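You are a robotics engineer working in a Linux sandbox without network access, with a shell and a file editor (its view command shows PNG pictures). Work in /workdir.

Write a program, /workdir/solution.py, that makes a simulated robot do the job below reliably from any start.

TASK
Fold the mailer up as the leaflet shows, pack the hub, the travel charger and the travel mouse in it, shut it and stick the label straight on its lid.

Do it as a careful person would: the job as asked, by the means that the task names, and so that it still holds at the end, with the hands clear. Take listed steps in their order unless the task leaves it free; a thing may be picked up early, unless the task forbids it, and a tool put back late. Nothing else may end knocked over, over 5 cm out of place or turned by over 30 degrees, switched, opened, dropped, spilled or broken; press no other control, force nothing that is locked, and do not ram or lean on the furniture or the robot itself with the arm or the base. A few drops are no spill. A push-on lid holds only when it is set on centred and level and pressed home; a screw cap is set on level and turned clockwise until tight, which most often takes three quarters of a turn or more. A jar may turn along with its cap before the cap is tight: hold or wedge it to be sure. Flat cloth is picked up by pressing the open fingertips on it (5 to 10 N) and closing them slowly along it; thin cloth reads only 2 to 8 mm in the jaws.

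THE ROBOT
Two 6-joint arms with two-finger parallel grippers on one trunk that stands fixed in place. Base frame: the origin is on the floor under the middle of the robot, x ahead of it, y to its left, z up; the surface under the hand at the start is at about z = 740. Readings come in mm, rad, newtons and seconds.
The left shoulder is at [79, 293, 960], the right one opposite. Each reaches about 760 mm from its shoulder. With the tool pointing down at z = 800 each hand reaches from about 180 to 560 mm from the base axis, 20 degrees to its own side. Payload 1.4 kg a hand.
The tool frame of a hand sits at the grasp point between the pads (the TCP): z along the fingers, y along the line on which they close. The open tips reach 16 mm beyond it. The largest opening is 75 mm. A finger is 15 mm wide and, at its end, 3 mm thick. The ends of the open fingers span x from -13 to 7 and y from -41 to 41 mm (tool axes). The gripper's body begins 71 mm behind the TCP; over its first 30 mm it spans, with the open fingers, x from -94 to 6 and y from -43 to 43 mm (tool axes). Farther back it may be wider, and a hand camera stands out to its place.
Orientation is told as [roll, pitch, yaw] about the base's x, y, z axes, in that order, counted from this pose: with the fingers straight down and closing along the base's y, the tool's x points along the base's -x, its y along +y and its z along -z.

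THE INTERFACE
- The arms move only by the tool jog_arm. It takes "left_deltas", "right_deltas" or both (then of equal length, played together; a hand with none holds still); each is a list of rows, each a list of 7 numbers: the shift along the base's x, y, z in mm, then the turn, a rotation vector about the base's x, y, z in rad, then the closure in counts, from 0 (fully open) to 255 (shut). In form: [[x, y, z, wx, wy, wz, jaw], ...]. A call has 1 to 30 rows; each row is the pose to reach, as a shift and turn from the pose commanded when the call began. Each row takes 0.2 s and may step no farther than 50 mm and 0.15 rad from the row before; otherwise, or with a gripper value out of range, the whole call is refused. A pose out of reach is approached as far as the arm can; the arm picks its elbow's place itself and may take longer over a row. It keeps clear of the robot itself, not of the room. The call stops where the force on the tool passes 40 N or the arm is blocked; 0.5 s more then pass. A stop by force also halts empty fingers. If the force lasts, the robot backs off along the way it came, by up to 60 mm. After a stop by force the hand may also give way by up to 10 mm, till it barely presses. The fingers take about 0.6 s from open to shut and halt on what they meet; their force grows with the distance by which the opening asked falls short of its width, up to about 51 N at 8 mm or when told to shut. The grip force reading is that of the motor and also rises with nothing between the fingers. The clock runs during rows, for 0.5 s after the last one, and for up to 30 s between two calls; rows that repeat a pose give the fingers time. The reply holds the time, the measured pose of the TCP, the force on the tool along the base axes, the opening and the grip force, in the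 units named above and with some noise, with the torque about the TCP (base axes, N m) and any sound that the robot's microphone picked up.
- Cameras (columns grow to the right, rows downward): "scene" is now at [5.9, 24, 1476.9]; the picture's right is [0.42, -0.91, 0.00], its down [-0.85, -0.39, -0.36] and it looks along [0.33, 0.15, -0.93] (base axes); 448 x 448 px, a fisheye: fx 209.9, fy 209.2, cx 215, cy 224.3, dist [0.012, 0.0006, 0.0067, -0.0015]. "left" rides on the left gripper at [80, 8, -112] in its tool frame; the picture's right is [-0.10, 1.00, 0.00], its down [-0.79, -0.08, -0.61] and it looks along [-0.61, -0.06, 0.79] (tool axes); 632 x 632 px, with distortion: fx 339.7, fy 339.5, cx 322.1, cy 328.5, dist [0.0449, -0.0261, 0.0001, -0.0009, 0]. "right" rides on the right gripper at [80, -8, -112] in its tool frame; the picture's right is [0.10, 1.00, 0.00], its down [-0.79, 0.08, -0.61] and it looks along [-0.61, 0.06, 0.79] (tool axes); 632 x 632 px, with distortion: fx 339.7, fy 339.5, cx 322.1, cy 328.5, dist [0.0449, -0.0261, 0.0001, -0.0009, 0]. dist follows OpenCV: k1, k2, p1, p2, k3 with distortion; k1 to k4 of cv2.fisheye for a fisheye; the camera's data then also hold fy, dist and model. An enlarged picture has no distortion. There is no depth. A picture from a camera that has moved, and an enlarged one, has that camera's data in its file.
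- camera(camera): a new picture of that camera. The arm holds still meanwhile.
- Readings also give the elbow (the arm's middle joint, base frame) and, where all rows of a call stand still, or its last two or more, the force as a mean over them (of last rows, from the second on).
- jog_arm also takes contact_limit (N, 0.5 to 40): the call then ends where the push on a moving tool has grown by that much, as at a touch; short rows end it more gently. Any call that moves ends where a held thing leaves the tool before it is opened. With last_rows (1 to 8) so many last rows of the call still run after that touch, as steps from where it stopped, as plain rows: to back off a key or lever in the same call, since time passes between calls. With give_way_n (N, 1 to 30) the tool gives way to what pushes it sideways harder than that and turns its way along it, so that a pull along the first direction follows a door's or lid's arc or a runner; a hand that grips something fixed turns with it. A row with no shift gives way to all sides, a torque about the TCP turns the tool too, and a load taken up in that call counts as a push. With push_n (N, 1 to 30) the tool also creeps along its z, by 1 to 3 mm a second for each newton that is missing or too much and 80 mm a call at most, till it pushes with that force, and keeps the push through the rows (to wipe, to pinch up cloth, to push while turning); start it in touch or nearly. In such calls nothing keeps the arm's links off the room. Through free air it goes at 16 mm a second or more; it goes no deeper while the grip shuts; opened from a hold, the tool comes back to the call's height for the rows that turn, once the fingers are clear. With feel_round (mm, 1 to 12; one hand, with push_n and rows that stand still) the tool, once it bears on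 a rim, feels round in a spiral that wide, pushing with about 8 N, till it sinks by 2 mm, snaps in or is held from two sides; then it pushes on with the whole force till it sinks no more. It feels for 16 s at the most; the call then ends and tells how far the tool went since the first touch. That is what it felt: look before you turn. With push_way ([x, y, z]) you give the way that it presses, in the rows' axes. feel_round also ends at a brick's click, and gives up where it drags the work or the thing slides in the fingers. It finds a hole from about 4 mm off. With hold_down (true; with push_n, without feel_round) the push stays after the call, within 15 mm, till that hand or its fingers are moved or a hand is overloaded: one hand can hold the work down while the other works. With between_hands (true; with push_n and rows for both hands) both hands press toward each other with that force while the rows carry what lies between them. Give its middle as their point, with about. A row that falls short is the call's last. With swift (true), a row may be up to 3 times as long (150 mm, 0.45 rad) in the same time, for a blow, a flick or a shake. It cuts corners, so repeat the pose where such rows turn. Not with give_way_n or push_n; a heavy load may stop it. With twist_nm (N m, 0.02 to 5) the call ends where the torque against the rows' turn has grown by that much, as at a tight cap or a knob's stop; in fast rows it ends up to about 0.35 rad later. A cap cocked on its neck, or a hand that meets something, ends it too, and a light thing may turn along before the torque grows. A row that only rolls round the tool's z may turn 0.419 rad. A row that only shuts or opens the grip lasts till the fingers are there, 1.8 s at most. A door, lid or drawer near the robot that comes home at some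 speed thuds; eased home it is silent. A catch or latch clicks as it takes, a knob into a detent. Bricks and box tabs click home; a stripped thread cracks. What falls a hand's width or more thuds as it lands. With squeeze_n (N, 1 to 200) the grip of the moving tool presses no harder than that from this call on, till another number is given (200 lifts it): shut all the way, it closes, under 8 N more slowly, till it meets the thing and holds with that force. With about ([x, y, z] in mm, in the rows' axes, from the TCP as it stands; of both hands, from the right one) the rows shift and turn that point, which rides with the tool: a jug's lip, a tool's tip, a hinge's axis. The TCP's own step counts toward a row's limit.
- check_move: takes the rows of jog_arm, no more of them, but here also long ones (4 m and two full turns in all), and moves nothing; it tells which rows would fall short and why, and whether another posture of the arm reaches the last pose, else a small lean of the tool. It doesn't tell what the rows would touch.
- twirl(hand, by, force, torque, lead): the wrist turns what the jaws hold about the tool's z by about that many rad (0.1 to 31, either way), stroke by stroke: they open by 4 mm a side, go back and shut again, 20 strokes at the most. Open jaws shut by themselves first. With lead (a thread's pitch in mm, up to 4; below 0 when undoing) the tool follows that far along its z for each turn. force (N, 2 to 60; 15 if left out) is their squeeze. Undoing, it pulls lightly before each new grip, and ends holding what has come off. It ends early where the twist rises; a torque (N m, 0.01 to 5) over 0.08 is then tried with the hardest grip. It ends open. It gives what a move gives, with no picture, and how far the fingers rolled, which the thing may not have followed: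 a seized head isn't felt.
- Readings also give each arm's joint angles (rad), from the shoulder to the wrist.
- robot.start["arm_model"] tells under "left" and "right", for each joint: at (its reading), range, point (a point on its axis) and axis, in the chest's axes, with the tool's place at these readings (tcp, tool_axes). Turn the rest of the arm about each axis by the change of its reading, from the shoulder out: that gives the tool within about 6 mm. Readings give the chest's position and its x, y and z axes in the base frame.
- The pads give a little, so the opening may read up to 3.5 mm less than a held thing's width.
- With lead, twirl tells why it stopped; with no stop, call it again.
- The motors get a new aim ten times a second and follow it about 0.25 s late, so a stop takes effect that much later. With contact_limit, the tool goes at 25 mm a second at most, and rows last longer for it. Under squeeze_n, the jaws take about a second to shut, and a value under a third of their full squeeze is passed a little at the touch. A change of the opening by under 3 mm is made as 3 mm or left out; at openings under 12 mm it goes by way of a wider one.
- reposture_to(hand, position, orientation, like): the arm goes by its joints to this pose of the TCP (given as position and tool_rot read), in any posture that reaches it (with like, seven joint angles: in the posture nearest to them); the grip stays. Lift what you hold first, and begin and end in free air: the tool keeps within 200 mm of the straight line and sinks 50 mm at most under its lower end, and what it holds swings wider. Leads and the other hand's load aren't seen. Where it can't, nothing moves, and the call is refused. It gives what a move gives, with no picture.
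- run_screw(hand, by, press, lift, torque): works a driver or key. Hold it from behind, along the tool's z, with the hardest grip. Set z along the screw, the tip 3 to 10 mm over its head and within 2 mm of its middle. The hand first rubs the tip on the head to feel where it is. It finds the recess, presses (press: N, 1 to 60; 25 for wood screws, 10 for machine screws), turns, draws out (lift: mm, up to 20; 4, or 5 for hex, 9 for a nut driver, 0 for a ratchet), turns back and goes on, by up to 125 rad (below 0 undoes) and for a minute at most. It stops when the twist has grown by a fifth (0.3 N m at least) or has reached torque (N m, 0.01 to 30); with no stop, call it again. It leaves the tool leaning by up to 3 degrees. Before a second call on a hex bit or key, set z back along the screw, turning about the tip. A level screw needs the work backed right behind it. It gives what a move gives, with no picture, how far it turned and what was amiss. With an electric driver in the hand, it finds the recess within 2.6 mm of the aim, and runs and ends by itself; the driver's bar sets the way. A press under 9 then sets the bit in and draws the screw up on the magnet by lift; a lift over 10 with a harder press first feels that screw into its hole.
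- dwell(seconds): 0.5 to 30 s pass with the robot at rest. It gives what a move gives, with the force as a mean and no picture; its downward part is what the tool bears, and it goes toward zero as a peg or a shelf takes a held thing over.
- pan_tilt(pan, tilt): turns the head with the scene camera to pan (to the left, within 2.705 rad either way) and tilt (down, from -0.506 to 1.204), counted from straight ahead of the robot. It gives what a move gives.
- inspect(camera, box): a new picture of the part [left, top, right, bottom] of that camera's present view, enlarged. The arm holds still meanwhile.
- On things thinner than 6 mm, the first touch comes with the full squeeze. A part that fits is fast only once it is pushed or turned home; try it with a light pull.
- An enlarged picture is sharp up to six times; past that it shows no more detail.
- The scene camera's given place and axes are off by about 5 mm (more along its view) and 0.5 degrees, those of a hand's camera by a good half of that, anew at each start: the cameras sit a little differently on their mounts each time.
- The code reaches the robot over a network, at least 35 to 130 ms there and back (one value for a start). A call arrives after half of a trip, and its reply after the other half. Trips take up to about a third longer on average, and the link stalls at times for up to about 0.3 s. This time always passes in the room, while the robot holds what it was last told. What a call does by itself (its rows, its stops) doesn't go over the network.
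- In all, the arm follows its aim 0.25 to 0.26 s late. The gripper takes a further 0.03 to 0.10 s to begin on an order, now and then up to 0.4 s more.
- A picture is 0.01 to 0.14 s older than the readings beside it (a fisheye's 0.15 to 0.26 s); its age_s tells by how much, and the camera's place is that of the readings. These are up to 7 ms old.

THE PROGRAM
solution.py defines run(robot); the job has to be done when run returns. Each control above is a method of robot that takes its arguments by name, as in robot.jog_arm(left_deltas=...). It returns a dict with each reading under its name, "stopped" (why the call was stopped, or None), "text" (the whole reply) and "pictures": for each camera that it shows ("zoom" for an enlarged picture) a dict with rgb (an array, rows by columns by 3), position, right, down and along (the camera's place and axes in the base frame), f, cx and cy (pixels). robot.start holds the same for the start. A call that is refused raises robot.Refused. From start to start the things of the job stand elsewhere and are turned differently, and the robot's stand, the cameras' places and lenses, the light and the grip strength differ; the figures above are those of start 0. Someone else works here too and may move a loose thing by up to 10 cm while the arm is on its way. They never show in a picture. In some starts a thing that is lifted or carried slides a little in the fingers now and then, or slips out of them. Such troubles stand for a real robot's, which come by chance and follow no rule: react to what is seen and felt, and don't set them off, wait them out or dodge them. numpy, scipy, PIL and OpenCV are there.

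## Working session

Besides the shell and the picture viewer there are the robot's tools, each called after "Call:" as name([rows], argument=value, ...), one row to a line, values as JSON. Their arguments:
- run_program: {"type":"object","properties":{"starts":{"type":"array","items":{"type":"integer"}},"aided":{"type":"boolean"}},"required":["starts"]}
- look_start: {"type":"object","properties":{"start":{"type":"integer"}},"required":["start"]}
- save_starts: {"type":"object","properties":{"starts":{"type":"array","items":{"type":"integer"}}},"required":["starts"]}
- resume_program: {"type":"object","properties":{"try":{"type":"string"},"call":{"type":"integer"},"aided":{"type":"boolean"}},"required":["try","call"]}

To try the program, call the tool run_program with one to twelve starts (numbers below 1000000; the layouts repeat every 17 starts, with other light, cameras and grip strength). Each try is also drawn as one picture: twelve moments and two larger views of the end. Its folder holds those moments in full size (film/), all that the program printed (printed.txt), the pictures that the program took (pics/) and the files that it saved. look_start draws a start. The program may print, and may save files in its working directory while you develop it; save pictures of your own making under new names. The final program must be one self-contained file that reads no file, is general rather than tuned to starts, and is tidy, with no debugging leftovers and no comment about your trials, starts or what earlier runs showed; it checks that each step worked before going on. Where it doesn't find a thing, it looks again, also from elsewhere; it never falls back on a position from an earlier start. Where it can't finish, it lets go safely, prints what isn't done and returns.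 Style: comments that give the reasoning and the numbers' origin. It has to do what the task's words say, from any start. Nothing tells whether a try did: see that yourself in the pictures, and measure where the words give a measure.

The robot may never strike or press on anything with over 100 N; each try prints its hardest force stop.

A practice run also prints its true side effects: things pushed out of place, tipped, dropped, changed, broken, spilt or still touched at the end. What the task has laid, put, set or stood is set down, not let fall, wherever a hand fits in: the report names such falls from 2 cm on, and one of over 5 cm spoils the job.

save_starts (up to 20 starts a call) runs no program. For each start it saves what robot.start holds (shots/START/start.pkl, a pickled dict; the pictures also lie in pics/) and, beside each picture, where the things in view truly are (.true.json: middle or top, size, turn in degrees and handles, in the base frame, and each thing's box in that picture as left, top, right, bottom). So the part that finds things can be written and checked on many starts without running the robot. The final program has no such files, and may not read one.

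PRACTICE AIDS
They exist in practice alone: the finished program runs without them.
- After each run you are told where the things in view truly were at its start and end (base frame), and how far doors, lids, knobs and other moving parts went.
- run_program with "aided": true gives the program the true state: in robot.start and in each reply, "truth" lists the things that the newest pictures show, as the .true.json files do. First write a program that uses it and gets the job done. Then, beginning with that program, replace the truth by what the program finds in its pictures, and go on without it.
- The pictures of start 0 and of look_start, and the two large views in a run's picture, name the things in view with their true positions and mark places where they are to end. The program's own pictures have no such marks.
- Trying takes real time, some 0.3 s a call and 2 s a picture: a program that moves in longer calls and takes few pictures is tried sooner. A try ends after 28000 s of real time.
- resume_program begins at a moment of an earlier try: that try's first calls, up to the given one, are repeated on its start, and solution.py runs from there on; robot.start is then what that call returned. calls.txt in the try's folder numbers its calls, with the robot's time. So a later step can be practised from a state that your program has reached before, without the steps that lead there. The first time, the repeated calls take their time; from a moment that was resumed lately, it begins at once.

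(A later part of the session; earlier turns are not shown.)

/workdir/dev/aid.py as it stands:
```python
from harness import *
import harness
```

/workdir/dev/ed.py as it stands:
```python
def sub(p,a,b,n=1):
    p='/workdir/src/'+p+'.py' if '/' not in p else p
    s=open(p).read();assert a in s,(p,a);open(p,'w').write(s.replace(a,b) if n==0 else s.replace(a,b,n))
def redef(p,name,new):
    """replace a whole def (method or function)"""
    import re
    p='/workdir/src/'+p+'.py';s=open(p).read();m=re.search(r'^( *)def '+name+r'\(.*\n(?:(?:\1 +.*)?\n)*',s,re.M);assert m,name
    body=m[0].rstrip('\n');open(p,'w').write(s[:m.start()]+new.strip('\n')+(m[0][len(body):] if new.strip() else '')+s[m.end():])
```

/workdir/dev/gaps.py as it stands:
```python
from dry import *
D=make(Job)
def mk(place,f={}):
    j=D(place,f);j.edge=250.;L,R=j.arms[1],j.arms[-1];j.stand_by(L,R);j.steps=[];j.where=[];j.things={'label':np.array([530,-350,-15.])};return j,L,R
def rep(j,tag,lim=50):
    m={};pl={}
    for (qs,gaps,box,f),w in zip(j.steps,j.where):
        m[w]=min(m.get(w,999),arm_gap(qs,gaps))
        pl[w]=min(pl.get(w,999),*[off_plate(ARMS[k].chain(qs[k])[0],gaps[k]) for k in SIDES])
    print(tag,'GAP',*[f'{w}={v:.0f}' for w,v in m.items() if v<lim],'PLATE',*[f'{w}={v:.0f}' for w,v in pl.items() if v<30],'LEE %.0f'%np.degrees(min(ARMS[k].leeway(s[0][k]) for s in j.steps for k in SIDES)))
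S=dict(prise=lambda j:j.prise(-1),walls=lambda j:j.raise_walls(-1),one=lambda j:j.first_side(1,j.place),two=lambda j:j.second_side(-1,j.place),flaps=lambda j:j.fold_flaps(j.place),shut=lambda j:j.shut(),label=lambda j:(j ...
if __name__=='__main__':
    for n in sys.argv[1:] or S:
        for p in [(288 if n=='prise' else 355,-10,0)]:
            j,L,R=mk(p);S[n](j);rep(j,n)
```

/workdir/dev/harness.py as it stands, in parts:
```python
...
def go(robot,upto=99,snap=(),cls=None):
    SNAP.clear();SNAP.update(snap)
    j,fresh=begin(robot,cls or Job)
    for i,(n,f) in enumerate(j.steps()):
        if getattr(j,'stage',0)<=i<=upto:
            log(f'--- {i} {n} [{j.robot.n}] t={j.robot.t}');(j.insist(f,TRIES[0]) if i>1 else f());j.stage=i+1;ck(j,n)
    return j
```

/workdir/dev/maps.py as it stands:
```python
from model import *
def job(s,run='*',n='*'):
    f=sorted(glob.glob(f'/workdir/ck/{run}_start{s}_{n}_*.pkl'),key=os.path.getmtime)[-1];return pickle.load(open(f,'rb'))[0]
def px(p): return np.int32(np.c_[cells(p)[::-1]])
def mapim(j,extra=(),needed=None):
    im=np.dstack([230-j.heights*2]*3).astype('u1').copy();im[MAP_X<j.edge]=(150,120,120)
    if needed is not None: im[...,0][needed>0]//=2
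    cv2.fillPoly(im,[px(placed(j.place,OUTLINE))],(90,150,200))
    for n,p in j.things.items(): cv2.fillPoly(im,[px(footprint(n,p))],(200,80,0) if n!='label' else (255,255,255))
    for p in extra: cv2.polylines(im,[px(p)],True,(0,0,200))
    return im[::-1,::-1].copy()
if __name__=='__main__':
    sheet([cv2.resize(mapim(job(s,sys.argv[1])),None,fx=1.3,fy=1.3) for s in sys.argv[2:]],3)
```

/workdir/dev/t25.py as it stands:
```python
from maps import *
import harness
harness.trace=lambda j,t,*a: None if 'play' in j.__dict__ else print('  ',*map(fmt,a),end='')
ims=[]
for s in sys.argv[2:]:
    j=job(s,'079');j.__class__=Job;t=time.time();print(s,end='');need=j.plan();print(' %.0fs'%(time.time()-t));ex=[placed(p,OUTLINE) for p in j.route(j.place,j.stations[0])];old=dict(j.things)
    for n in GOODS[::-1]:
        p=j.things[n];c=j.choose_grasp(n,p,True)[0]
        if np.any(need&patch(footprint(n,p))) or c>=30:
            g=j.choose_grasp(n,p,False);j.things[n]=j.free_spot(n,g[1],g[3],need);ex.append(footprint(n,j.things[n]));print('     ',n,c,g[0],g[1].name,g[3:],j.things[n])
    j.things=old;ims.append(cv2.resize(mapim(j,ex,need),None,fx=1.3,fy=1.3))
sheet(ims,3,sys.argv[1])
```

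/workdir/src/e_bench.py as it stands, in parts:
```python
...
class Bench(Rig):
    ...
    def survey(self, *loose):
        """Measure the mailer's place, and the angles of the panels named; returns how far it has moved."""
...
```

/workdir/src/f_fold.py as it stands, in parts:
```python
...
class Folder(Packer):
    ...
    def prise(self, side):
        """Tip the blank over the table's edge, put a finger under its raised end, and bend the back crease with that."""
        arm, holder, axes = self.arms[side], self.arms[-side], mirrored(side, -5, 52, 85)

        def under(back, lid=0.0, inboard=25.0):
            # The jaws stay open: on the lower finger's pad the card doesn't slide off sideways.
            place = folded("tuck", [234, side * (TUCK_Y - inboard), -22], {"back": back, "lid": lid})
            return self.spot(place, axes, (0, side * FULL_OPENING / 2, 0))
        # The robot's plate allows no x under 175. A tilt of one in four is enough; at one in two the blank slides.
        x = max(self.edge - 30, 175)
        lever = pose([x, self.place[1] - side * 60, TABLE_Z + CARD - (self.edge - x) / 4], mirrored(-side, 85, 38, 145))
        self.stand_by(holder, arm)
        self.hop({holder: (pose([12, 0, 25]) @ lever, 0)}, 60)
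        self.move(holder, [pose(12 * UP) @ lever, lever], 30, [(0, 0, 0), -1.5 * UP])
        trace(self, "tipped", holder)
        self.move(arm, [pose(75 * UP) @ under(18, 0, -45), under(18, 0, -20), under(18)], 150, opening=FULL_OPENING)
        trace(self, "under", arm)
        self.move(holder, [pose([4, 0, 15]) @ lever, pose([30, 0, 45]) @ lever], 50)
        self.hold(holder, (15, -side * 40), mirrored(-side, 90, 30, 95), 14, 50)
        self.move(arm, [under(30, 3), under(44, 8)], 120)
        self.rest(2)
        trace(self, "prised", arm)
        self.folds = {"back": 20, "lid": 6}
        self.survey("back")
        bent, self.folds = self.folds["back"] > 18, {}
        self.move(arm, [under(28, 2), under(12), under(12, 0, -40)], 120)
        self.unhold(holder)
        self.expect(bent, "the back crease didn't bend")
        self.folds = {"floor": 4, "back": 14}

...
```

```bash
cd /workdir/dev && cat > p1.py <<'E'
from ed import *
sub('f_fold','''        self.folds = {"back": 20, "lid": 6}
        self.survey("back")
        bent, self.folds = self.folds["back"] > 18, {}
''','''        self.folds = {"floor": 0, "back": 18, "lid": 6}
        self.survey("back")
        bent, self.folds = self.folds["back"] >= 18, {"floor": 4, "back": 14}
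''')
sub('f_fold','''didn't bend")
        self.folds = {"floor": 4, "back": 14}''','''didn't bend")''')
sub('/workdir/dev/t25.py',"j.__class__=Job;","j.__class__=Job;j.robot=type('R',(),{'check_move':lambda s,**k:{'text':''}})();")
E
python3 p1.py; python3 t25.py a.png 0 1 3 4 & python3 t25.py b.png 5 6 7 8; wait; python3 gaps.py prise
```

```text
5   -1 -1 (234.00,[232.5 -10.    0. ]) (229.00,[335.  90.  -5.]) (182.00,[355. 120.   5.]) (50.00,[355. -10.   0.]) (0.00,[355. -10.   0.]) 41s
      travel mouse 0 0.0 left (20, 0, 0) [512.  468.  -19.6]
      hub 0 0.0 left (20, 0, 0) [396.  444.   63.2]
6   -1 -1 (147.00,[291.5 -30.    0. ]) (79.00,[365. -30.  -5.]) (111.00,[385. -30.   0.]) (148.00,[395. -30. -25.]) (101.00,[345.  30.   5.]) 26s
      travel mouse inf 0.0 left (20, 0, 0) [416. 344. -33.]
      hub 0 0.0 left (20, 0, 0) [588. 272. -43.]
7   1 1 (139.00,[295.5 -10.    0. ]) (50.00,[355. -10.   0.]) (110.00,[355. -50. -15.]) (50.00,[355. -10.   0.]) (0.00,[355. -10.   0.]) 14s
      travel mouse 0 0.0 left (20, 0, 0) [584.  240.   33.5]
8   -1 -1 (226.00,[237.5 -10.    0. ]) (65.00,[355. -10.  -5.]) (130.00,[375.  60.   5.]) (65.00,[355. -10.  -5.]) (15.00,[355. -10.  -5.]) 33s
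      travel charger 75 4.0 right (0, 0, 0) [ 276.  -448.   -74.4]
      hub 0 0.0 left (20, 0, 0) [300.  476.   36.3]
0   1 1 (219.00,[242.5 -10.    0. ]) (65.00,[345. -10.   0.]) (15.00,[345. -10.   0.]) (80.00,[365.   0.   0.]) (18.00,[365.   0.   0.]) 13s
      travel charger inf 4.0 right (0, 0, 0) [ 288.  -360.   -54.7]
1   1 1 (145.00,[291.5 -10.    0. ]) (95.00,[375.   0.   5.]) (57.00,[375.   0.   5.]) (35.00,[375.   0.   5.]) (35.00,[375.   0.   5.]) 44s
      travel charger 0 0.0 right (20, 0, 0) [ 316.  -356.    27.7]
      hub 0 0.0 left (20, 0, 0) [568.  256.   35.1]
3   -1 1 (223.00,[239.5 -10.    0. ]) (65.00,[355. -10.  -5.]) (50.00,[355. -10.  -5.]) (94.00,[355.  20.  10.]) (42.00,[355.  20.  10.]) 34s
      travel mouse 0 0.0 left (20, 0, 0) [536.  212.  -10.5]
      travel charger inf 11.5 right (0, 15, 0) [ 260.  -436.   -74.2]
      hub 0 0.0 left (20, 0, 0) [428.  348.  -32.6]
4   1 -1 (151.00,[287.5 -10.    0. ]) (60.00,[355.   0.   0.]) (178.00,[335. 110.  10.]) (50.00,[355. -10.   0.]) (0.00,[355. -10.   0.]) 24s
      travel mouse 0 0.0 left (20, 0, 0) [532.  344.   45.3]
      hub 0 0.0 left (20, 0, 0) [476.  432.   57.6]
prise GAP PLATE LEE 34
```

```bash
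cd /workdir && cat > solution.py <<'E'
import sys;sys.path.insert(0,'/workdir/dev')
from aid import *
@safe
def run(robot): go(robot,snap={'prised','under','down','laid','home'})
E
cp solution.py dev/stub.py
```

```text
(no output)
```

Call:
run_program(starts=[9,10,11,12,13,14,15,16,0,3], aided=true)

```text
start 9: the program ran to its end; ended at 1113 s after 646 calls; force stops 0; side effects: none; picture: runs/086_start9/film.png
truly, at the start (base frame, mm): mailer middle [388.0, -195.0, 741.0], turned -109.0 degrees; hub middle [471.0, 414.0, 748.0], turned -112.0 degrees; mailer inside top [392.0, -197.0, 743.0], turned -109.0 degrees; travel charger middle [336.0, -501.0, 751.0], turned -22.0 degrees; travel mouse middle [318.0, 129.0, 752.0], turned 85.0 degrees; label middle [508.0, -458.0, 815.0], turned -121.0 degrees; mailer left front ear middle [350.0, -50.0, 741.0], turned to -0.0 degrees (shut 90.0, open 0.0); mailer left wall top middle [442.0, -41.0, 741.0], turned to 0.0 degrees (shut 90.0, open 0.0); mailer left inner wall middle [452.0, -11.0, 741.0], turned to 0.0 degrees (shut 90.0, open 0.0); mailer left outer wall middle [431.0, -71.0, 741.0], turned to -0.0 degrees (shut 90.0, open 0.0); mailer right front ear middle [268.0, -286.0, 741.0], turned to -0.0 degrees (shut 90.0, open 0.0); mailer front wall middle [308.0, -167.0, 741.0], turned to 0.0 degrees (shut 90.0, open 0.0); mailer right outer wall middle [345.0, -320.0, 741.0], turned to -0.0 degrees (shut 90.0, open 0.0); mailer right wall top middle [334.0, -350.0, 741.0], turned to 0.0 degrees (shut 90.0, open 0.0); mailer right inner wall middle [324.0, -380.0, 741.0], turned to 0.0 degrees (shut 90.0, open 0.0); mailer right back ear middle [426.0, -341.0, 741.0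], turned to 0.0 degrees (shut 90.0, open 0.0)
truly, at the end (base frame, mm): label middle [279.0, -152.0, 801.0], turned -127.0 degrees; orange clip caddy middle [290.0, 300.0, 759.0], turned -84.0 degrees; mailer right wall top middle [216.0, -204.0, 799.0], turned to 81.1 degrees (shut 90.0, open 0.0); mailer right outer wall middle [214.0, -206.0, 770.0], turned to 89.6 degrees (shut 90.0, open 0.0); mailer right lid wing middle [220.0, -197.0, 778.0], turned to 88.8 degrees (shut 90.0, open 0.0); mailer right inner wall middle [218.0, -201.0, 772.0], turned to 98.1 degrees (shut 90.0, open 0.0); mailer back wall middle [325.0, -170.0, 770.0], turned to 91.3 degrees (shut 90.0, open 0.0); mailer lid middle [285.0, -131.0, 799.0], turned to 87.9 degrees (shut 90.0, open 0.0); label feeder middle [526.0, -476.0, 777.0], turned -113.0 degrees; mailer tuck flap middle [246.0, -94.0, 775.0], turned to 91.7 degrees (shut 90.0, open 0.0); mailer front wall middle [244.0, -92.0, 770.0], turned to 89.1 degrees (shut 90.0, open 0.0); mailer left wall top middle [354.0, -59.0, 799.0], turned to 79.0 degrees (shut 90.0, open 0.0)
truly, parts that move: mailer left front ear turns from 90 (shut) to 0 (open) degrees: -0 at the start, -1.3 to 143.7 on the way, 89.5 at the end; mailer left wall top turns from 90 (shut) to 0 (open) degrees: 0 at the start, -0.3 to 92.6 on the way, 79 at the end; mailer left inner wall turns from 90 (shut) to 0 (open) degrees: 0 at the start, 0 to 110.8 on the way, 100.1 at the end; mailer left outer wall turns from 90 (shut) to 0 (open) degrees: -0 at the start, -0 to 90.5 on the way, 89.6 at the end; mailer right front ear turns from 90 (shut) to 0 (open) degrees: -0 at the start, -7.8 to 153.3 on the way, 89.5 at the end; mailer front wall turns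 from 90 (shut) to 0 (open) degrees: 0 at the start, -0.9 to 140.1 on the way, 89.1 at the end; mailer right outer wall turns from 90 (shut) to 0 (open) degrees: -0 at the start, -0 to 90.5 on the way, 89.6 at the end; mailer right wall top turns from 90 (shut) to 0 (open) degrees: 0 at the start, -0.1 to 98.2 on the way, 81.1 at the end
Trying again, as the side wall's tabs didn't click.
Trying again, as the mailer isn't to be seen as it should be.

start 10: the program ran to its end; ended at 870 s after 593 calls; force stops 2, the hardest at 49 N; side effects: screen caddy was pushed out of place; travel mouse was let fall 5 cm into its place; picture: runs/086_start10/film.png
truly, at the start (base frame, mm): mailer middle [463.0, -139.0, 741.0], turned 34.0 degrees; hub middle [600.0, 290.0, 748.0], turned -77.0 degrees; mailer inside top [461.0, -135.0, 743.0], turned 34.0 degrees; travel charger middle [447.0, -354.0, 751.0], turned 97.0 degrees; travel mouse middle [408.0, 263.0, 752.0], turned 101.0 degrees; label middle [676.0, -366.0, 815.0], turned -73.0 degrees; mailer tuck flap middle [324.0, 67.0, 741.0], turned to -0.0 degrees (shut 90.0, open 0.0); mailer lid middle [369.0, 1.0, 741.0], turned to -0.0 degrees (shut 90.0, open 0.0); mailer right lid wing middle [462.0, 65.0, 741.0], turned to 0.0 degrees (shut 90.0, open 0.0); mailer left lid wing middle [275.0, -61.0, 741.0], turned to 0.0 degrees (shut 90.0, open 0.0); mailer left wall top middle [327.0, -230.0, 741.0], turned to -0.0 degrees (shut 90.0, open 0.0); mailer left inner wall middle [301.0, -248.0, 741.0], turned to 0.0 degrees (shut 90.0, open 0.0); mailer left outer wall middle [354.0, -213.0, 741.0], turned to -0.0 degrees (shut 90.0, open 0.0); mailer back wall middle [416.0, -68.0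, 741.0], turned to -0.0 degrees (shut 90.0, open 0.0); mailer left back ear middle [313.0, -139.0, 741.0], turned to 0.0 degrees (shut 90.0, open 0.0); mailer left front ear middle [406.0, -278.0, 741.0], turned to -0.0 degrees (shut 90.0, open 0.0)
truly, at the end (base frame, mm): mailer middle [362.0, 6.0, 741.0], turned -93.0 degrees; hub middle [391.0, -37.0, 751.0], turned -92.0 degrees; mailer inside top [366.0, 6.0, 743.0], turned -93.0 degrees; travel charger middle [341.0, -37.0, 754.0], turned 87.0 degrees; travel mouse middle [370.0, 44.0, 755.0], turned 90.0 degrees; label middle [676.0, -366.0, 815.0], turned -73.0 degrees; orange clip caddy middle [373.0, 69.0, 784.0], turned 177.0 degrees; mailer left wall top middle [366.0, 106.0, 798.0], turned to 93.8 degrees (shut 90.0, open 0.0); mailer lid middle [415.0, 3.0, 853.0], turned to 4.7 degrees (shut 90.0, open 0.0); mailer left inner wall middle [366.0, 102.0, 770.0], turned to 85.4 degrees (shut 90.0, open 0.0); mailer left outer wall middle [367.0, 109.0, 770.0], turned to 89.5 degrees (shut 90.0, open 0.0); mailer back wall middle [418.0, 3.0, 770.0], turned to 89.2 degrees (shut 90.0, open 0.0); mailer left front ear middle [335.0, 107.0, 768.0], turned to 89.5 degrees (shut 90.0, open 0.0); mailer front wall middle [305.0, 9.0, 770.0], turned to 90.5 degrees (shut 90.0, open 0.0); mailer left lid wing middle [420.0, 116.0, 854.0], turned to 0.1 degrees (shut 90.0, open 0.0); mailer tuck flap middle [409.0, 4.0, 933.0], turned to 0.3 degrees (shut 90.0, open 0.0)
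truly, parts that move: mailer tuck flap turns from 90 (shut) to 0 (open) degrees: -0 at the start, -0 to 1.2 on the way, 0.3 at the end; mailer lid turns from 90 (shut) to 0 (open) degrees: -0 at the start, -0.1 to 18.9 on the way, 4.7 at the end; mailer right lid wing turns from 90 (shut) to 0 (open) degrees: 0 at the start, -3.8 to 0.1 on the way, -1.2 at the end; mailer left lid wing turns from 90 (shut) to 0 (open) degrees: 0 at the start, 0 to 0.1 on the way, 0.1 at the end; mailer left wall top turns from 90 (shut) to 0 (open) degrees: -0 at the start, -0.2 to 99.1 on the way, 93.8 at the end; mailer left inner wall turns from 90 (shut) to 0 (open) degrees: 0 at the start, 0 to 113.3 on the way, 85.4 at the end; mailer left outer wall turns from 90 (shut) to 0 (open) degrees: -0 at the start, -0 to 90.5 on the way, 89.5 at the end; mailer back wall turns from 90 (shut) to 0 (open) degrees: -0 at the start, -0.5 to 89.6 on the way, 89.2 at the end
Trying again, as a move ended early: stopped in row 1 (left hand): the force on the tool passed its limit at 40 N (the readings are from after the stop); the commanded pose is now the measured one.

start 11: the program ran to its end; ended at 947 s after 559 calls; force stops 0; side effects: none; picture: runs/086_start11/film.png
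truly, at the start (base frame, mm): mailer middle [438.0, -112.0, 741.0], turned -58.0 degrees; hub middle [386.0, 141.0, 748.0], turned 24.0 degrees; mailer inside top [442.0, -109.0, 743.0], turned -58.0 degrees; travel charger middle [312.0, -460.0, 751.0], turned -16.0 degrees; travel mouse middle [544.0, 191.0, 752.0], turned -13.0 degrees; label middle [460.0, -405.0, 815.0], turned -118.0 degrees; orange clip caddy middle [340.0, 300.0, 759.0], turned -84.0 degrees; mailer right front ear middle [434.0, -262.0, 741.0], turned to -0.0 degrees (shut 90.0, open 0.0); mailer front wall middle [367.0, -157.0, 741.0], turned to 0.0 degrees (shut 90.0, open 0.0); mailer right outer wall middle [509.0, -223.0, 741.0], turned to -0.0 degrees (shut 90.0, open 0.0); mailer right wall top middle [526.0, -250.0, 741.0], turned to 0.0 degrees (shut 90.0, open 0.0); label feeder middle [493.0, -423.0, 777.0], turned -118.0 degrees; mailer right inner wall middle [542.0, -277.0, 741.0], turned to 0.0 degrees (shut 90.0, open 0.0); mailer left front ear middle [301.0, -51.0, 741.0], turned to -0.0 degrees (shut 90.0, open 0.0); mailer right back ear middle [576.0, -173.0, 741.0], turned to 0.0 degrees (shut 90.0, open 0.0); mailer left outer wall middle [368.0, 0.0, 741.0], turned to -0.0 degrees (shut 90.0, open 0.0)
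truly, at the end (base frame, mm): mailer middle [306.0, 10.0, 741.0], turned -112.0 degrees; hub middle [324.0, -42.0, 751.0], turned -112.0 degrees; label middle [300.0, -4.0, 840.0], turned -102.0 degrees; mailer left lid wing middle [337.0, 97.0, 813.0], turned to 87.9 degrees (shut 90.0, open 0.0); mailer left wall top middle [343.0, 103.0, 798.0], turned to 93.8 degrees (shut 90.0, open 0.0); mailer left outer wall middle [344.0, 106.0, 770.0], turned to 89.5 degrees (shut 90.0, open 0.0); mailer left inner wall middle [341.0, 100.0, 770.0], turned to 85.5 degrees (shut 90.0, open 0.0); orange clip caddy middle [340.0, 300.0, 759.0], turned -84.0 degrees; mailer right wall top middle [268.0, -83.0, 799.0], turned to 78.9 degrees (shut 90.0, open 0.0); mailer right lid wing middle [269.0, -75.0, 813.0], turned to 87.9 degrees (shut 90.0, open 0.0); mailer right outer wall middle [267.0, -86.0, 770.0], turned to 89.6 degrees (shut 90.0, open 0.0); mailer tuck flap middle [254.0, 31.0, 847.0], turned to 68.6 degrees (shut 90.0, open 0.0); mailer right inner wall middle [270.0, -79.0, 772.0], turned to 100.2 degrees (shut 90.0, open 0.0); mailer right front ear middle [239.0, -71.0, 768.0], turned to 89.5 degrees (shut 90.0, open 0.0); mailer lid middle [315.0, 7.0, 830.0], turned to 54.1 degrees (shut 90.0, open 0.0); mailer front wall middle [253.0, 31.0, 770.0], turned to 90.8 degrees (shut 90.0, open 0.0)
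truly, parts that move: mailer right front ear turns from 90 (shut) to 0 (open) degrees: -0 at the start, -3 to 144.2 on the way, 89.5 at the end; mailer front wall turns from 90 (shut) to 0 (open) degrees: 0 at the start, -0.4 to 143.6 on the way, 90.8 at the end; mailer right outer wall turns from 90 (shut) to 0 (open) degrees: -0 at the start, -0 to 90.5 on the way, 89.6 at the end; mailer right wall top turns from 90 (shut) to 0 (open) degrees: 0 at the start, -0.2 to 98.4 on the way, 78.9 at the end; mailer right inner wall turns from 90 (shut) to 0 (open) degrees: 0 at the start, 0 to 112.1 on the way, 100.2 at the end; mailer left front ear turns from 90 (shut) to 0 (open) degrees: -0 at the start, -15.4 to 155.9 on the way, 89.5 at the end; mailer right back ear turns from 90 (shut) to 0 (open) degrees: 0 at the start, -5.4 to 145.5 on the way, 89.5 at the end; mailer left outer wall turns from 90 (shut) to 0 (open) degrees: -0 at the start, -0 to 90.5 on the way, 89.5 at the end

start 12: the program ran to its end; ended at 79 s after 53 calls; force stops 0; side effects: none; picture: runs/086_start12/film.png
truly, at the start (base frame, mm): mailer middle [415.0, -124.0, 741.0], turned -105.0 degrees; hub middle [381.0, 288.0, 748.0], turned -59.0 degrees; mailer inside top [419.0, -125.0, 743.0], turned -105.0 degrees; travel charger middle [250.0, -357.0, 751.0], turned 58.0 degrees; travel mouse middle [288.0, 62.0, 752.0], turned 178.0 degrees; label middle [432.0, -462.0, 815.0], turned -102.0 degrees; mailer right inner wall middle [365.0, -313.0, 741.0], turned to 0.0 degrees (shut 90.0, open 0.0); mailer right wall top middle [373.0, -283.0, 741.0], turned to 0.0 degrees (shut 90.0, open 0.0); mailer right outer wall middle [382.0, -252.0, 741.0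], turned to -0.0 degrees (shut 90.0, open 0.0); mailer left front ear middle [366.0, 18.0, 741.0], turned to -0.0 degrees (shut 90.0, open 0.0); mailer right front ear middle [303.0, -224.0, 741.0], turned to -0.0 degrees (shut 90.0, open 0.0); mailer right back ear middle [464.0, -267.0, 741.0], turned to 0.0 degrees (shut 90.0, open 0.0); mailer front wall middle [333.0, -103.0, 741.0], turned to 0.0 degrees (shut 90.0, open 0.0); label feeder middle [469.0, -469.0, 777.0], turned -102.0 degrees; mailer left outer wall middle [449.0, 3.0, 741.0], turned to -0.0 degrees (shut 90.0, open 0.0); mailer left wall top middle [457.0, 34.0, 741.0], turned to 0.0 degrees (shut 90.0, open 0.0)
truly, at the end (base frame, mm): mailer middle [415.0, -124.0, 741.0], turned -105.0 degrees; hub middle [381.0, 288.0, 748.0], turned -59.0 degrees; mailer inside top [419.0, -125.0, 743.0], turned -105.0 degrees; travel charger middle [250.0, -357.0, 751.0], turned 58.0 degrees; travel mouse middle [288.0, 62.0, 752.0], turned 178.0 degrees; mailer front wall middle [333.0, -103.0, 741.0], turned to 0.0 degrees (shut 90.0, open 0.0); mailer left front ear middle [366.0, 18.0, 741.0], turned to -0.0 degrees (shut 90.0, open 0.0); mailer left outer wall middle [449.0, 3.0, 741.0], turned to -0.0 degrees (shut 90.0, open 0.0); mailer left wall top middle [457.0, 34.0, 741.0], turned to 0.0 degrees (shut 90.0, open 0.0); mailer right front ear middle [303.0, -224.0, 741.0], turned to -0.0 degrees (shut 90.0, open 0.0); mailer left inner wall middle [465.0, 64.0, 741.0], turned to 0.0 degrees (shut 90.0, open 0.0); mailer back wall middle [498.0, -146.0, 741.0], turned to -0.0 degrees (shut 90.0, open 0.0); mailer left back ear middle [528.0, -25.0, 741.0], turned to 0.0 degrees (shut 90.0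, open 0.0); mailer right outer wall middle [382.0, -252.0, 741.0], turned to -0.0 degrees (shut 90.0, open 0.0); mailer right wall top middle [373.0, -283.0, 741.0], turned to 0.0 degrees (shut 90.0, open 0.0); orange clip caddy middle [240.0, 300.0, 759.0], turned -84.0 degrees
truly, parts that move: mailer right inner wall turns from 90 (shut) to 0 (open) degrees: 0 at the start, 0 to 0 on the way, 0 at the end; mailer right wall top turns from 90 (shut) to 0 (open) degrees: 0 at the start, 0 to 0 on the way, 0 at the end; mailer right outer wall turns from 90 (shut) to 0 (open) degrees: -0 at the start, -0 to -0 on the way, -0 at the end; mailer left front ear turns from 90 (shut) to 0 (open) degrees: -0 at the start, -0 to -0 on the way, -0 at the end; mailer right front ear turns from 90 (shut) to 0 (open) degrees: -0 at the start, -0 to -0 on the way, -0 at the end; mailer right back ear turns from 90 (shut) to 0 (open) degrees: 0 at the start, 0 to 0 on the way, 0 at the end; mailer front wall turns from 90 (shut) to 0 (open) degrees: 0 at the start, 0 to 0 on the way, 0 at the end; mailer left outer wall turns from 90 (shut) to 0 (open) degrees: -0 at the start, -0 to -0 on the way, -0 at the end

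start 13: the program ran to its end; ended at 424 s after 307 calls; force stops 1, the hardest at 40 N; side effects: kit box back is still touched; picture: runs/086_start13/film.png
truly, at the start (base frame, mm): mailer middle [428.0, 73.0, 741.0], turned -68.0 degrees; hub middle [637.0, 309.0, 748.0], turned -99.0 degrees; mailer inside top [431.0, 74.0, 743.0], turned -68.0 degrees; travel charger middle [435.0, -226.0, 751.0], turned -64.0 degrees; travel mouse middle [484.0, 335.0, 752.0], turned 107.0 degrees; label middle [588.0, -209.0, 815.0], turned -124.0 degrees; orange clip caddy middle [340.0, 450.0, 759.0], turned -84.0 degrees; mailer right front ear middle [397.0, -75.0, 741.0], turned to -0.0 degrees (shut 90.0, open 0.0); mailer front wall middle [349.0, 41.0, 741.0], turned to 0.0 degrees (shut 90.0, open 0.0); mailer right outer wall middle [477.0, -50.0, 741.0], turned to -0.0 degrees (shut 90.0, open 0.0); mailer left front ear middle [303.0, 157.0, 741.0], turned to -0.0 degrees (shut 90.0, open 0.0); mailer right wall top middle [489.0, -79.0, 741.0], turned to 0.0 degrees (shut 90.0, open 0.0); mailer left inner wall middle [354.0, 253.0, 741.0], turned to 0.0 degrees (shut 90.0, open 0.0); mailer right inner wall middle [501.0, -108.0, 741.0], turned to 0.0 degrees (shut 90.0, open 0.0); mailer left wall top middle [366.0, 224.0, 741.0], turned to 0.0 degrees (shut 90.0, open 0.0); mailer left outer wall middle [378.0, 195.0, 741.0], turned to -0.0 degrees (shut 90.0, open 0.0)
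truly, at the end (base frame, mm): mailer middle [396.0, 40.0, 765.0], turned -90.0 degrees; mailer inside top [400.0, 40.0, 765.0], turned -90.0 degrees; travel mouse middle [508.0, 348.0, 752.0], turned 54.0 degrees; label middle [588.0, -209.0, 815.0], turned -124.0 degrees; mailer back wall middle [476.0, 40.0, 741.0], turned to 24.9 degrees (shut 90.0, open 0.0); mailer right back ear middle [474.0, -85.0, 742.0], turned to 0.1 degrees (shut 90.0, open 0.0); mailer front wall middle [352.0, 40.0, 816.0], turned to 81.5 degrees (shut 90.0, open 0.0); mailer lid middle [559.0, 40.0, 742.0], turned to 0.5 degrees (shut 90.0, open 0.0); mailer right lid wing middle [560.0, -73.0, 742.0], turned to 0.1 degrees (shut 90.0, open 0.0); mailer left front ear middle [350.0, 165.0, 816.0], turned to -6.2 degrees (shut 90.0, open 0.0); mailer right outer wall middle [396.0, -92.0, 767.0], turned to 4.0 degrees (shut 90.0, open 0.0); mailer right wall top middle [397.0, -124.0, 769.0], turned to -0.0 degrees (shut 90.0, open 0.0); mailer right front ear middle [349.0, -84.0, 816.0], turned to -6.2 degrees (shut 90.0, open 0.0); mailer left outer wall middle [397.0, 172.0, 767.0], turned to 3.8 degrees (shut 90.0, open 0.0); mailer right inner wall middle [398.0, -155.0, 771.0], turned to 0.0 degrees (shut 90.0, open 0.0); mailer left back ear middle [474.0, 165.0, 742.0], turned to -0.0 degrees (shut 90.0, open 0.0)
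truly, parts that move: mailer right front ear turns from 90 (shut) to 0 (open) degrees: -0 at the start, -6.2 to -0 on the way, -6.2 at the end; mailer front wall turns from 90 (shut) to 0 (open) degrees: 0 at the start, -0.2 to 144.4 on the way, 81.5 at the end; mailer right outer wall turns from 90 (shut) to 0 (open) degrees: -0 at the start, -0.1 to 4 on the way, 4 at the end; mailer left front ear turns from 90 (shut) to 0 (open) degrees: -0 at the start, -18.1 to -0 on the way, -6.2 at the end; mailer right wall top turns from 90 (shut) to 0 (open) degrees: 0 at the start, -0.2 to 0 on the way, -0 at the end; mailer left inner wall turns from 90 (shut) to 0 (open) degrees: 0 at the start, 0 to 0.3 on the way, 0.1 at the end; mailer right inner wall turns from 90 (shut) to 0 (open) degrees: 0 at the start, 0 to 0.1 on the way, 0 at the end; mailer left wall top turns from 90 (shut) to 0 (open) degrees: 0 at the start, -0.3 to 0 on the way, -0.1 at the end
Trying again, as a move ended early: stopped in row 6 (left hand): the force on the tool passed its limit at 40 N (the readings are from after the stop); the commanded pose is now the measured one.

start 14: the program ran to its end; ended at 111 s after 87 calls; force stops 0; side effects: none; picture: runs/086_start14/film.png
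truly, at the start (base frame, mm): mailer middle [370.0, -189.0, 741.0], turned -98.0 degrees; hub middle [529.0, 223.0, 748.0], turned -122.0 degrees; mailer inside top [373.0, -190.0, 743.0], turned -98.0 degrees; travel charger middle [465.0, -383.0, 751.0], turned 99.0 degrees; travel mouse middle [532.0, 74.0, 752.0], turned -38.0 degrees; label middle [628.0, -420.0, 815.0], turned -96.0 degrees; orange clip caddy middle [290.0, 250.0, 759.0], turned -84.0 degrees; mailer right inner wall middle [343.0, -382.0, 741.0], turned to 0.0 degrees (shut 90.0, open 0.0); mailer right wall top middle [347.0, -351.0, 741.0], turned to 0.0 degrees (shut 90.0, open 0.0); mailer right front ear middle [269.0, -301.0, 741.0], turned to -0.0 degrees (shut 90.0, open 0.0); mailer right outer wall middle [351.0, -320.0, 741.0], turned to -0.0 degrees (shut 90.0, open 0.0); mailer right back ear middle [435.0, -324.0, 741.0], turned to 0.0 degrees (shut 90.0, open 0.0); grooved post middle [545.0, 700.0, 876.0], turned -90.0 degrees; mailer right lid wing middle [522.0, -324.0, 741.0], turned to 0.0 degrees (shut 90.0, open 0.0)
truly, at the end (base frame, mm): mailer middle [370.0, -189.0, 741.0], turned -98.0 degrees; hub middle [529.0, 223.0, 748.0], turned -122.0 degrees; mailer inside top [373.0, -190.0, 743.0], turned -98.0 degrees; travel charger middle [465.0, -383.0, 751.0], turned 99.0 degrees; travel mouse middle [532.0, 74.0, 752.0], turned -38.0 degrees; label middle [628.0, -420.0, 815.0], turned -96.0 degrees; mailer left back ear middle [470.0, -77.0, 741.0], turned to 0.0 degrees (shut 90.0, open 0.0); mailer left lid wing middle [553.0, -101.0, 741.0], turned to 0.0 degrees (shut 90.0, open 0.0); mailer left inner wall middle [396.0, 4.0, 741.0], turned to 0.0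 degrees (shut 90.0, open 0.0); mailer left wall top middle [392.0, -27.0, 741.0], turned to 0.0 degrees (shut 90.0, open 0.0); mailer left outer wall middle [388.0, -58.0, 741.0], turned to -0.0 degrees (shut 90.0, open 0.0); mailer leaflet middle [777.0, 197.0, 873.0], turned -88.0 degrees; mailer lid middle [536.0, -212.0, 741.0], turned to -0.0 degrees (shut 90.0, open 0.0); mailer left front ear middle [304.0, -54.0, 741.0], turned to -0.0 degrees (shut 90.0, open 0.0); mailer back wall middle [454.0, -201.0, 741.0], turned to -0.0 degrees (shut 90.0, open 0.0); mailer right inner wall middle [343.0, -382.0, 741.0], turned to 0.0 degrees (shut 90.0, open 0.0)
truly, parts that move: mailer right inner wall turns from 90 (shut) to 0 (open) degrees: 0 at the start, 0 to 0 on the way, 0 at the end; mailer right wall top turns from 90 (shut) to 0 (open) degrees: 0 at the start, 0 to 0 on the way, 0 at the end; mailer right front ear turns from 90 (shut) to 0 (open) degrees: -0 at the start, -0 to -0 on the way, -0 at the end; mailer right outer wall turns from 90 (shut) to 0 (open) degrees: -0 at the start, -0 to -0 on the way, -0 at the end; mailer right back ear turns from 90 (shut) to 0 (open) degrees: 0 at the start, 0 to 0 on the way, 0 at the end; mailer right lid wing turns from 90 (shut) to 0 (open) degrees: 0 at the start, 0 to 0 on the way, 0 at the end; mailer front wall turns from 90 (shut) to 0 (open) degrees: 0 at the start, 0 to 0 on the way, 0 at the end; mailer back wall turns from 90 (shut) to 0 (open) degrees: -0 at the start, -0 to -0 on the way, -0 at the end

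start 15: the program ran to its end; ended at 454 s after 310 calls; force stops 1, the hardest at 74 N; side effects: kit box back is still touched; picture: runs/086_start15/film.png
truly, at the start (base frame, mm): mailer middle [440.0, -98.0, 741.0], turned 162.0 degrees; hub middle [528.0, 287.0, 748.0], turned 153.0 degrees; mailer inside top [439.0, -102.0, 743.0], turned 162.0 degrees; travel charger middle [486.0, -411.0, 751.0], turned 11.0 degrees; travel mouse middle [326.0, 215.0, 752.0], turned -22.0 degrees; label middle [600.0, -354.0, 815.0], turned -86.0 degrees; mailer right front ear middle [347.0, 20.0, 741.0], turned to -0.0 degrees (shut 90.0, open 0.0); mailer right inner wall middle [255.0, -38.0, 741.0], turned to 0.0 degrees (shut 90.0, open 0.0); mailer right wall top middle [284.0, -48.0, 741.0], turned to 0.0 degrees (shut 90.0, open 0.0); mailer right outer wall middle [315.0, -58.0, 741.0], turned to -0.0 degrees (shut 90.0, open 0.0); mailer right back ear middle [296.0, -140.0, 741.0], turned to 0.0 degrees (shut 90.0, open 0.0); mailer front wall middle [466.0, -18.0, 741.0], turned to 0.0 degrees (shut 90.0, open 0.0); mailer tuck flap middle [364.0, -335.0, 741.0], turned to -0.0 degrees (shut 90.0, open 0.0); mailer back wall middle [414.0, -180.0, 741.0], turned to -0.0 degrees (shut 90.0, open 0.0); mailer right lid wing middle [281.0, -225.0, 741.0], turned to 0.0 degrees (shut 90.0, open 0.0); orange clip caddy middle [290.0, 350.0, 759.0], turned -84.0 degrees
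truly, at the end (base frame, mm): mailer middle [363.0, -35.0, 747.0], turned -90.0 degrees; hub middle [528.0, 287.0, 748.0], turned 153.0 degrees; mailer inside top [367.0, -35.0, 748.0], turned -90.0 degrees; travel charger middle [486.0, -411.0, 751.0], turned 11.0 degrees; label middle [600.0, -354.0, 815.0], turned -86.0 degrees; mailer back wall middle [448.0, -34.0, 741.0], turned to 5.7 degrees (shut 90.0, open 0.0); mailer lid middle [531.0, -34.0, 742.0], turned to 0.2 degrees (shut 90.0, open 0.0); mailer left back ear middle [446.0, 90.0, 742.0], turned to 0.4 degrees (shut 90.0, open 0.0); mailer left lid wing middle [532.0, 79.0, 742.0], turned to 0.4 degrees (shut 90.0, open 0.0); mailer front wall middle [300.0, -35.0, 780.0], turned to 69.8 degrees (shut 90.0, open 0.0); mailer left outer wall middle [362.0, 97.0, 748.0], turned to 1.1 degrees (shut 90.0, open 0.0); mailer right front ear middle [301.0, -160.0, 779.0], turned to -0.9 degrees (shut 90.0, open 0.0); mailer tuck flap middle [611.0, -33.0, 742.0], turned to 0.3 degrees (shut 90.0, open 0.0); mailer left wall top middle [362.0, 129.0, 748.0], turned to -0.1 degrees (shut 90.0, open 0.0); mailer right back ear middle [447.0, -159.0, 742.0], turned to 0.2 degrees (shut 90.0, open 0.0); mailer right outer wall middle [364.0, -167.0, 748.0], turned to 1.0 degrees (shut 90.0, open 0.0)
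truly, parts that move: mailer right front ear turns from 90 (shut) to 0 (open) degrees: -0 at the start, -5 to -0 on the way, -0.9 at the end; mailer right inner wall turns from 90 (shut) to 0 (open) degrees: 0 at the start, 0 to 0.3 on the way, 0.1 at the end; mailer right wall top turns from 90 (shut) to 0 (open) degrees: 0 at the start, -0.2 to 0.2 on the way, -0.1 at the end; mailer right outer wall turns from 90 (shut) to 0 (open) degrees: -0 at the start, -0 to 1.2 on the way, 1 at the end; mailer right back ear turns from 90 (shut) to 0 (open) degrees: 0 at the start, 0 to 0.2 on the way, 0.2 at the end; mailer front wall turns from 90 (shut) to 0 (open) degrees: 0 at the start, 0 to 138.2 on the way, 69.8 at the end; mailer tuck flap turns from 90 (shut) to 0 (open) degrees: -0 at the start, -0 to 0.3 on the way, 0.3 at the end; mailer back wall turns from 90 (shut) to 0 (open) degrees: -0 at the start, -1.5 to 53.3 on the way, 5.7 at the end
Trying again, as a move ended early: stopped in row 4 (left hand): the force on the tool passed its limit at 74 N (the readings are from after the stop); the commanded pose is now the measured one.

start 16: the program ran to its end; ended at 89 s after 59 calls; force stops 0; side effects: none; picture: runs/086_start16/film.png
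truly, at the start (base frame, mm): mailer middle [478.0, -76.0, 741.0], turned -122.0 degrees; hub middle [546.0, 299.0, 748.0], turned -76.0 degrees; mailer inside top [482.0, -78.0, 743.0], turned -122.0 degrees; travel charger middle [448.0, -389.0, 751.0], turned 128.0 degrees; travel mouse middle [392.0, 235.0, 752.0], turned 4.0 degrees; label middle [644.0, -365.0, 815.0], turned -122.0 degrees; mailer left front ear middle [473.0, 74.0, 741.0], turned to -0.0 degrees (shut 90.0, open 0.0); mailer front wall middle [406.0, -31.0, 741.0], turned to 0.0 degrees (shut 90.0, open 0.0); orange clip caddy middle [390.0, 350.0, 759.0], turned -84.0 degrees; mailer left outer wall middle [548.0, 36.0, 741.0], turned to -0.0 degrees (shut 90.0, open 0.0); mailer right front ear middle [341.0, -138.0, 741.0], turned to -0.0 degrees (shut 90.0, open 0.0); mailer left wall top middle [565.0, 63.0, 741.0], turned to 0.0 degrees (shut 90.0, open 0.0); mailer left inner wall middle [582.0, 90.0, 741.0], turned to 0.0 degrees (shut 90.0, open 0.0); mailer right inner wall middle [375.0, -242.0, 741.0], turned to 0.0 degrees (shut 90.0, open 0.0); mailer right wall top middle [392.0, -215.0, 741.0], turned to 0.0 degrees (shut 90.0, open 0.0); mailer right outer wall middle [408.0, -188.0, 741.0], turned to -0.0 degrees (shut 90.0, open 0.0)
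truly, at the end (base frame, mm): mailer middle [478.0, -76.0, 741.0], turned -122.0 degrees; hub middle [546.0, 299.0, 748.0], turned -76.0 degrees; mailer inside top [482.0, -78.0, 743.0], turned -122.0 degrees; travel charger middle [448.0, -389.0, 751.0], turned 128.0 degrees; travel mouse middle [392.0, 235.0, 752.0], turned 4.0 degrees; label middle [644.0, -365.0, 815.0], turned -122.0 degrees; orange clip caddy middle [390.0, 350.0, 759.0], turned -84.0 degrees; mailer right inner wall middle [375.0, -242.0, 741.0], turned to 0.0 degrees (shut 90.0, open 0.0); mailer right wall top middle [392.0, -215.0, 741.0], turned to 0.0 degrees (shut 90.0, open 0.0); mailer right outer wall middle [408.0, -188.0, 741.0], turned to -0.0 degrees (shut 90.0, open 0.0); mailer right front ear middle [341.0, -138.0, 741.0], turned to -0.0 degrees (shut 90.0, open 0.0); mailer right back ear middle [483.0, -226.0, 741.0], turned to 0.0 degrees (shut 90.0, open 0.0); mailer right lid wing middle [562.0, -261.0, 741.0], turned to 0.0 degrees (shut 90.0, open 0.0)
truly, parts that move: mailer left front ear turns from 90 (shut) to 0 (open) degrees: -0 at the start, -0 to -0 on the way, -0 at the end; mailer front wall turns from 90 (shut) to 0 (open) degrees: 0 at the start, 0 to 0 on the way, 0 at the end; mailer left outer wall turns from 90 (shut) to 0 (open) degrees: -0 at the start, -0 to -0 on the way, -0 at the end; mailer right front ear turns from 90 (shut) to 0 (open) degrees: -0 at the start, -0 to -0 on the way, -0 at the end; mailer left wall top turns from 90 (shut) to 0 (open) degrees: 0 at the start, 0 to 0 on the way, 0 at the end; mailer left inner wall turns from 90 (shut) to 0 (open) degrees: 0 at the start, 0 to 0 on the way, 0 at the end; mailer right inner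 wall turns from 90 (shut) to 0 (open) degrees: 0 at the start, 0 to 0 on the way, 0 at the end; mailer right wall top turns from 90 (shut) to 0 (open) degrees: 0 at the start, 0 to 0 on the way, 0 at the end

start 0: the program ran to its end; ended at 1034 s after 593 calls; force stops 1, the hardest at 40 N; side effects: none; picture: runs/086_start0/film.png
truly, at the start (base frame, mm): mailer middle [472.0, 66.0, 741.0], turned 54.0 degrees; hub middle [414.0, 405.0, 748.0], turned -14.0 degrees; mailer inside top [469.0, 69.0, 743.0], turned 54.0 degrees; travel charger middle [306.0, -187.0, 751.0], turned -113.0 degrees; travel mouse middle [601.0, 321.0, 752.0], turned -124.0 degrees; label middle [531.0, -356.0, 815.0], turned -105.0 degrees; mailer lid middle [336.0, 165.0, 741.0], turned to -0.0 degrees (shut 90.0, open 0.0); mailer back wall middle [404.0, 116.0, 741.0], turned to -0.0 degrees (shut 90.0, open 0.0); mailer tuck flap middle [272.0, 212.0, 741.0], turned to -0.0 degrees (shut 90.0, open 0.0); mailer right lid wing middle [402.0, 257.0, 741.0], turned to 0.0 degrees (shut 90.0, open 0.0); mailer left lid wing middle [269.0, 75.0, 741.0], turned to 0.0 degrees (shut 90.0, open 0.0); mailer right back ear middle [478.0, 217.0, 741.0], turned to 0.0 degrees (shut 90.0, open 0.0); mailer left inner wall middle [358.0, -91.0, 741.0], turned to 0.0 degrees (shut 90.0, open 0.0); mailer left back ear middle [331.0, 15.0, 741.0], turned to 0.0 degrees (shut 90.0, open 0.0); mailer left wall top middle [376.0, -66.0, 741.0], turned to 0.0 degrees (shut 90.0, open 0.0); mailer left outer wall middle [395.0, -40.0, 741.0], turned to -0.0 degrees (shut 90.0, open 0.0)
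truly, at the end (base frame, mm): mailer middle [361.0, -6.0, 741.0], turned -90.0 degrees; travel charger middle [343.0, -52.0, 754.0], turned -89.0 degrees; label middle [359.0, -27.0, 801.0], turned -90.0 degrees; mailer left wall top middle [361.0, 94.0, 799.0], turned to 80.3 degrees (shut 90.0, open 0.0); mailer right wall top middle [361.0, -106.0, 799.0], turned to 81.3 degrees (shut 90.0, open 0.0); mailer left front ear middle [329.0, 94.0, 769.0], turned to 89.5 degrees (shut 90.0, open 0.0); mailer left outer wall middle [361.0, 98.0, 770.0], turned to 89.6 degrees (shut 90.0, open 0.0); mailer left lid wing middle [360.0, 86.0, 778.0], turned to 89.4 degrees (shut 90.0, open 0.0); mailer right front ear middle [329.0, -106.0, 769.0], turned to 89.5 degrees (shut 90.0, open 0.0); mailer left inner wall middle [361.0, 91.0, 772.0], turned to 98.8 degrees (shut 90.0, open 0.0); mailer right outer wall middle [361.0, -109.0, 770.0], turned to 89.6 degrees (shut 90.0, open 0.0); mailer right lid wing middle [360.0, -98.0, 778.0], turned to 88.9 degrees (shut 90.0, open 0.0); mailer right inner wall middle [361.0, -102.0, 772.0], turned to 97.9 degrees (shut 90.0, open 0.0); orange clip caddy middle [290.0, 400.0, 759.0], turned -84.0 degrees; mailer lid middle [361.0, -6.0, 799.0], turned to 87.8 degrees (shut 90.0, open 0.0); mailer tuck flap middle [307.0, -6.0, 775.0], turned to 91.7 degrees (shut 90.0, open 0.0)
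truly, parts that move: mailer lid turns from 90 (shut) to 0 (open) degrees: -0 at the start, -24.1 to 88.3 on the way, 87.8 at the end; mailer back wall turns from 90 (shut) to 0 (open) degrees: -0 at the start, -1.1 to 91.4 on the way, 91.3 at the end; mailer tuck flap turns from 90 (shut) to 0 (open) degrees: -0 at the start, -0.5 to 112.8 on the way, 91.7 at the end; mailer right lid wing turns from 90 (shut) to 0 (open) degrees: 0 at the start, -2.4 to 146.4 on the way, 88.9 at the end; mailer left lid wing turns from 90 (shut) to 0 (open) degrees: 0 at the start, -0.9 to 151.4 on the way, 89.4 at the end; mailer right back ear turns from 90 (shut) to 0 (open) degrees: 0 at the start, -1.1 to 143.5 on the way, 89.5 at the end; mailer left inner wall turns from 90 (shut) to 0 (open) degrees: 0 at the start, 0 to 111.4 on the way, 98.8 at the end; mailer left back ear turns from 90 (shut) to 0 (open) degrees: 0 at the start, -5.2 to 143.9 on the way, 89.5 at the end
Trying again, as a move ended early: stopped in row 12 (left hand): the force on the tool passed its limit at 40 N (the readings are from after the stop); the commanded pose is now the measured one.

start 3: the program ran to its end; ended at 887 s after 535 calls; force stops 0; side effects: none; picture: runs/086_start3/film.png
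truly, at the start (base frame, mm): mailer middle [315.0, -21.0, 741.0], turned -85.0 degrees; hub middle [334.0, 278.0, 748.0], turned 172.0 degrees; mailer inside top [319.0, -21.0, 743.0], turned -85.0 degrees; travel charger middle [288.0, -392.0, 751.0], turned -67.0 degrees; travel mouse middle [526.0, 177.0, 752.0], turned -99.0 degrees; label middle [393.0, -411.0, 815.0], turned -112.0 degrees; mailer left front ear middle [220.0, 96.0, 741.0], turned to -0.0 degrees (shut 90.0, open 0.0); mailer left outer wall middle [303.0, 110.0, 741.0], turned to -0.0 degrees (shut 90.0, open 0.0); mailer front wall middle [230.0, -29.0, 741.0], turned to 0.0 degrees (shut 90.0, open 0.0); mailer left wall top middle [300.0, 142.0, 741.0], turned to 0.0 degrees (shut 90.0, open 0.0); mailer left inner wall middle [297.0, 173.0, 741.0], turned to 0.0 degrees (shut 90.0, open 0.0); mailer right inner wall middle [332.0, -215.0, 741.0], turned to 0.0 degrees (shut 90.0, open 0.0); mailer left back ear middle [387.0, 111.0, 741.0], turned to 0.0 degrees (shut 90.0, open 0.0); mailer right wall top middle [329.0, -184.0, 741.0], turned to 0.0 degrees (shut 90.0, open 0.0); mailer back wall middle [400.0, -13.0, 741.0], turned to -0.0 degrees (shut 90.0, open 0.0); mailer right outer wall middle [327.0, -153.0, 741.0], turned to -0.0 degrees (shut 90.0, open 0.0)
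truly, at the end (base frame, mm): mailer middle [333.0, -130.0, 741.0], turned 180.0 degrees; hub middle [291.0, -168.0, 751.0], turned -1.0 degrees; mailer inside top [333.0, -134.0, 743.0], turned 180.0 degrees; travel charger middle [287.0, -119.0, 754.0], turned 0.0 degrees; travel mouse middle [378.0, -138.0, 755.0], turned 179.0 degrees; label middle [393.0, -411.0, 815.0], turned -112.0 degrees; orange clip caddy middle [290.0, 350.0, 759.0], turned -84.0 degrees; label feeder middle [428.0, -425.0, 777.0], turned -112.0 degrees; mailer tuck flap middle [332.0, -164.0, 915.0], turned to 73.7 degrees (shut 90.0, open 0.0); mailer lid middle [332.0, -188.0, 853.0], turned to 0.6 degrees (shut 90.0, open 0.0); mailer right lid wing middle [237.0, -167.0, 855.0], turned to 81.2 degrees (shut 90.0, open 0.0); mailer back wall middle [332.0, -187.0, 770.0], turned to 89.1 degrees (shut 90.0, open 0.0); mailer left lid wing middle [426.0, -168.0, 855.0], turned to 86.6 degrees (shut 90.0, open 0.0); mailer right back ear middle [232.0, -162.0, 769.0], turned to 89.5 degrees (shut 90.0, open 0.0); mailer right wall top middle [233.0, -130.0, 798.0], turned to 93.6 degrees (shut 90.0, open 0.0); mailer right inner wall middle [236.0, -130.0, 770.0], turned to 85.7 degrees (shut 90.0, open 0.0)
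truly, parts that move: mailer left front ear turns from 90 (shut) to 0 (open) degrees: -0 at the start, -8.3 to 146.6 on the way, 89.5 at the end; mailer left outer wall turns from 90 (shut) to 0 (open) degrees: -0 at the start, -0 to 90.5 on the way, 89.6 at the end; mailer front wall turns from 90 (shut) to 0 (open) degrees: 0 at the start, -0.8 to 146.3 on the way, 89.9 at the end; mailer left wall top turns from 90 (shut) to 0 (open) degrees: 0 at the start, -0.2 to 97.9 on the way, 80 at the end; mailer left inner wall turns from 90 (shut) to 0 (open) degrees: 0 at the start, 0 to 108.1 on the way, 99.2 at the end; mailer right inner wall turns from 90 (shut) to 0 (open) degrees: 0 at the start, 0 to 104.4 on the way, 85.7 at the end; mailer left back ear turns from 90 (shut) to 0 (open) degrees: 0 at the start, -5.2 to 144.3 on the way, 89.5 at the end; mailer right wall top turns from 90 (shut) to 0 (open) degrees: 0 at the start, -0.3 to 99.4 on the way, 93.6 at the end
Trying again, as the label is out of reach.
```

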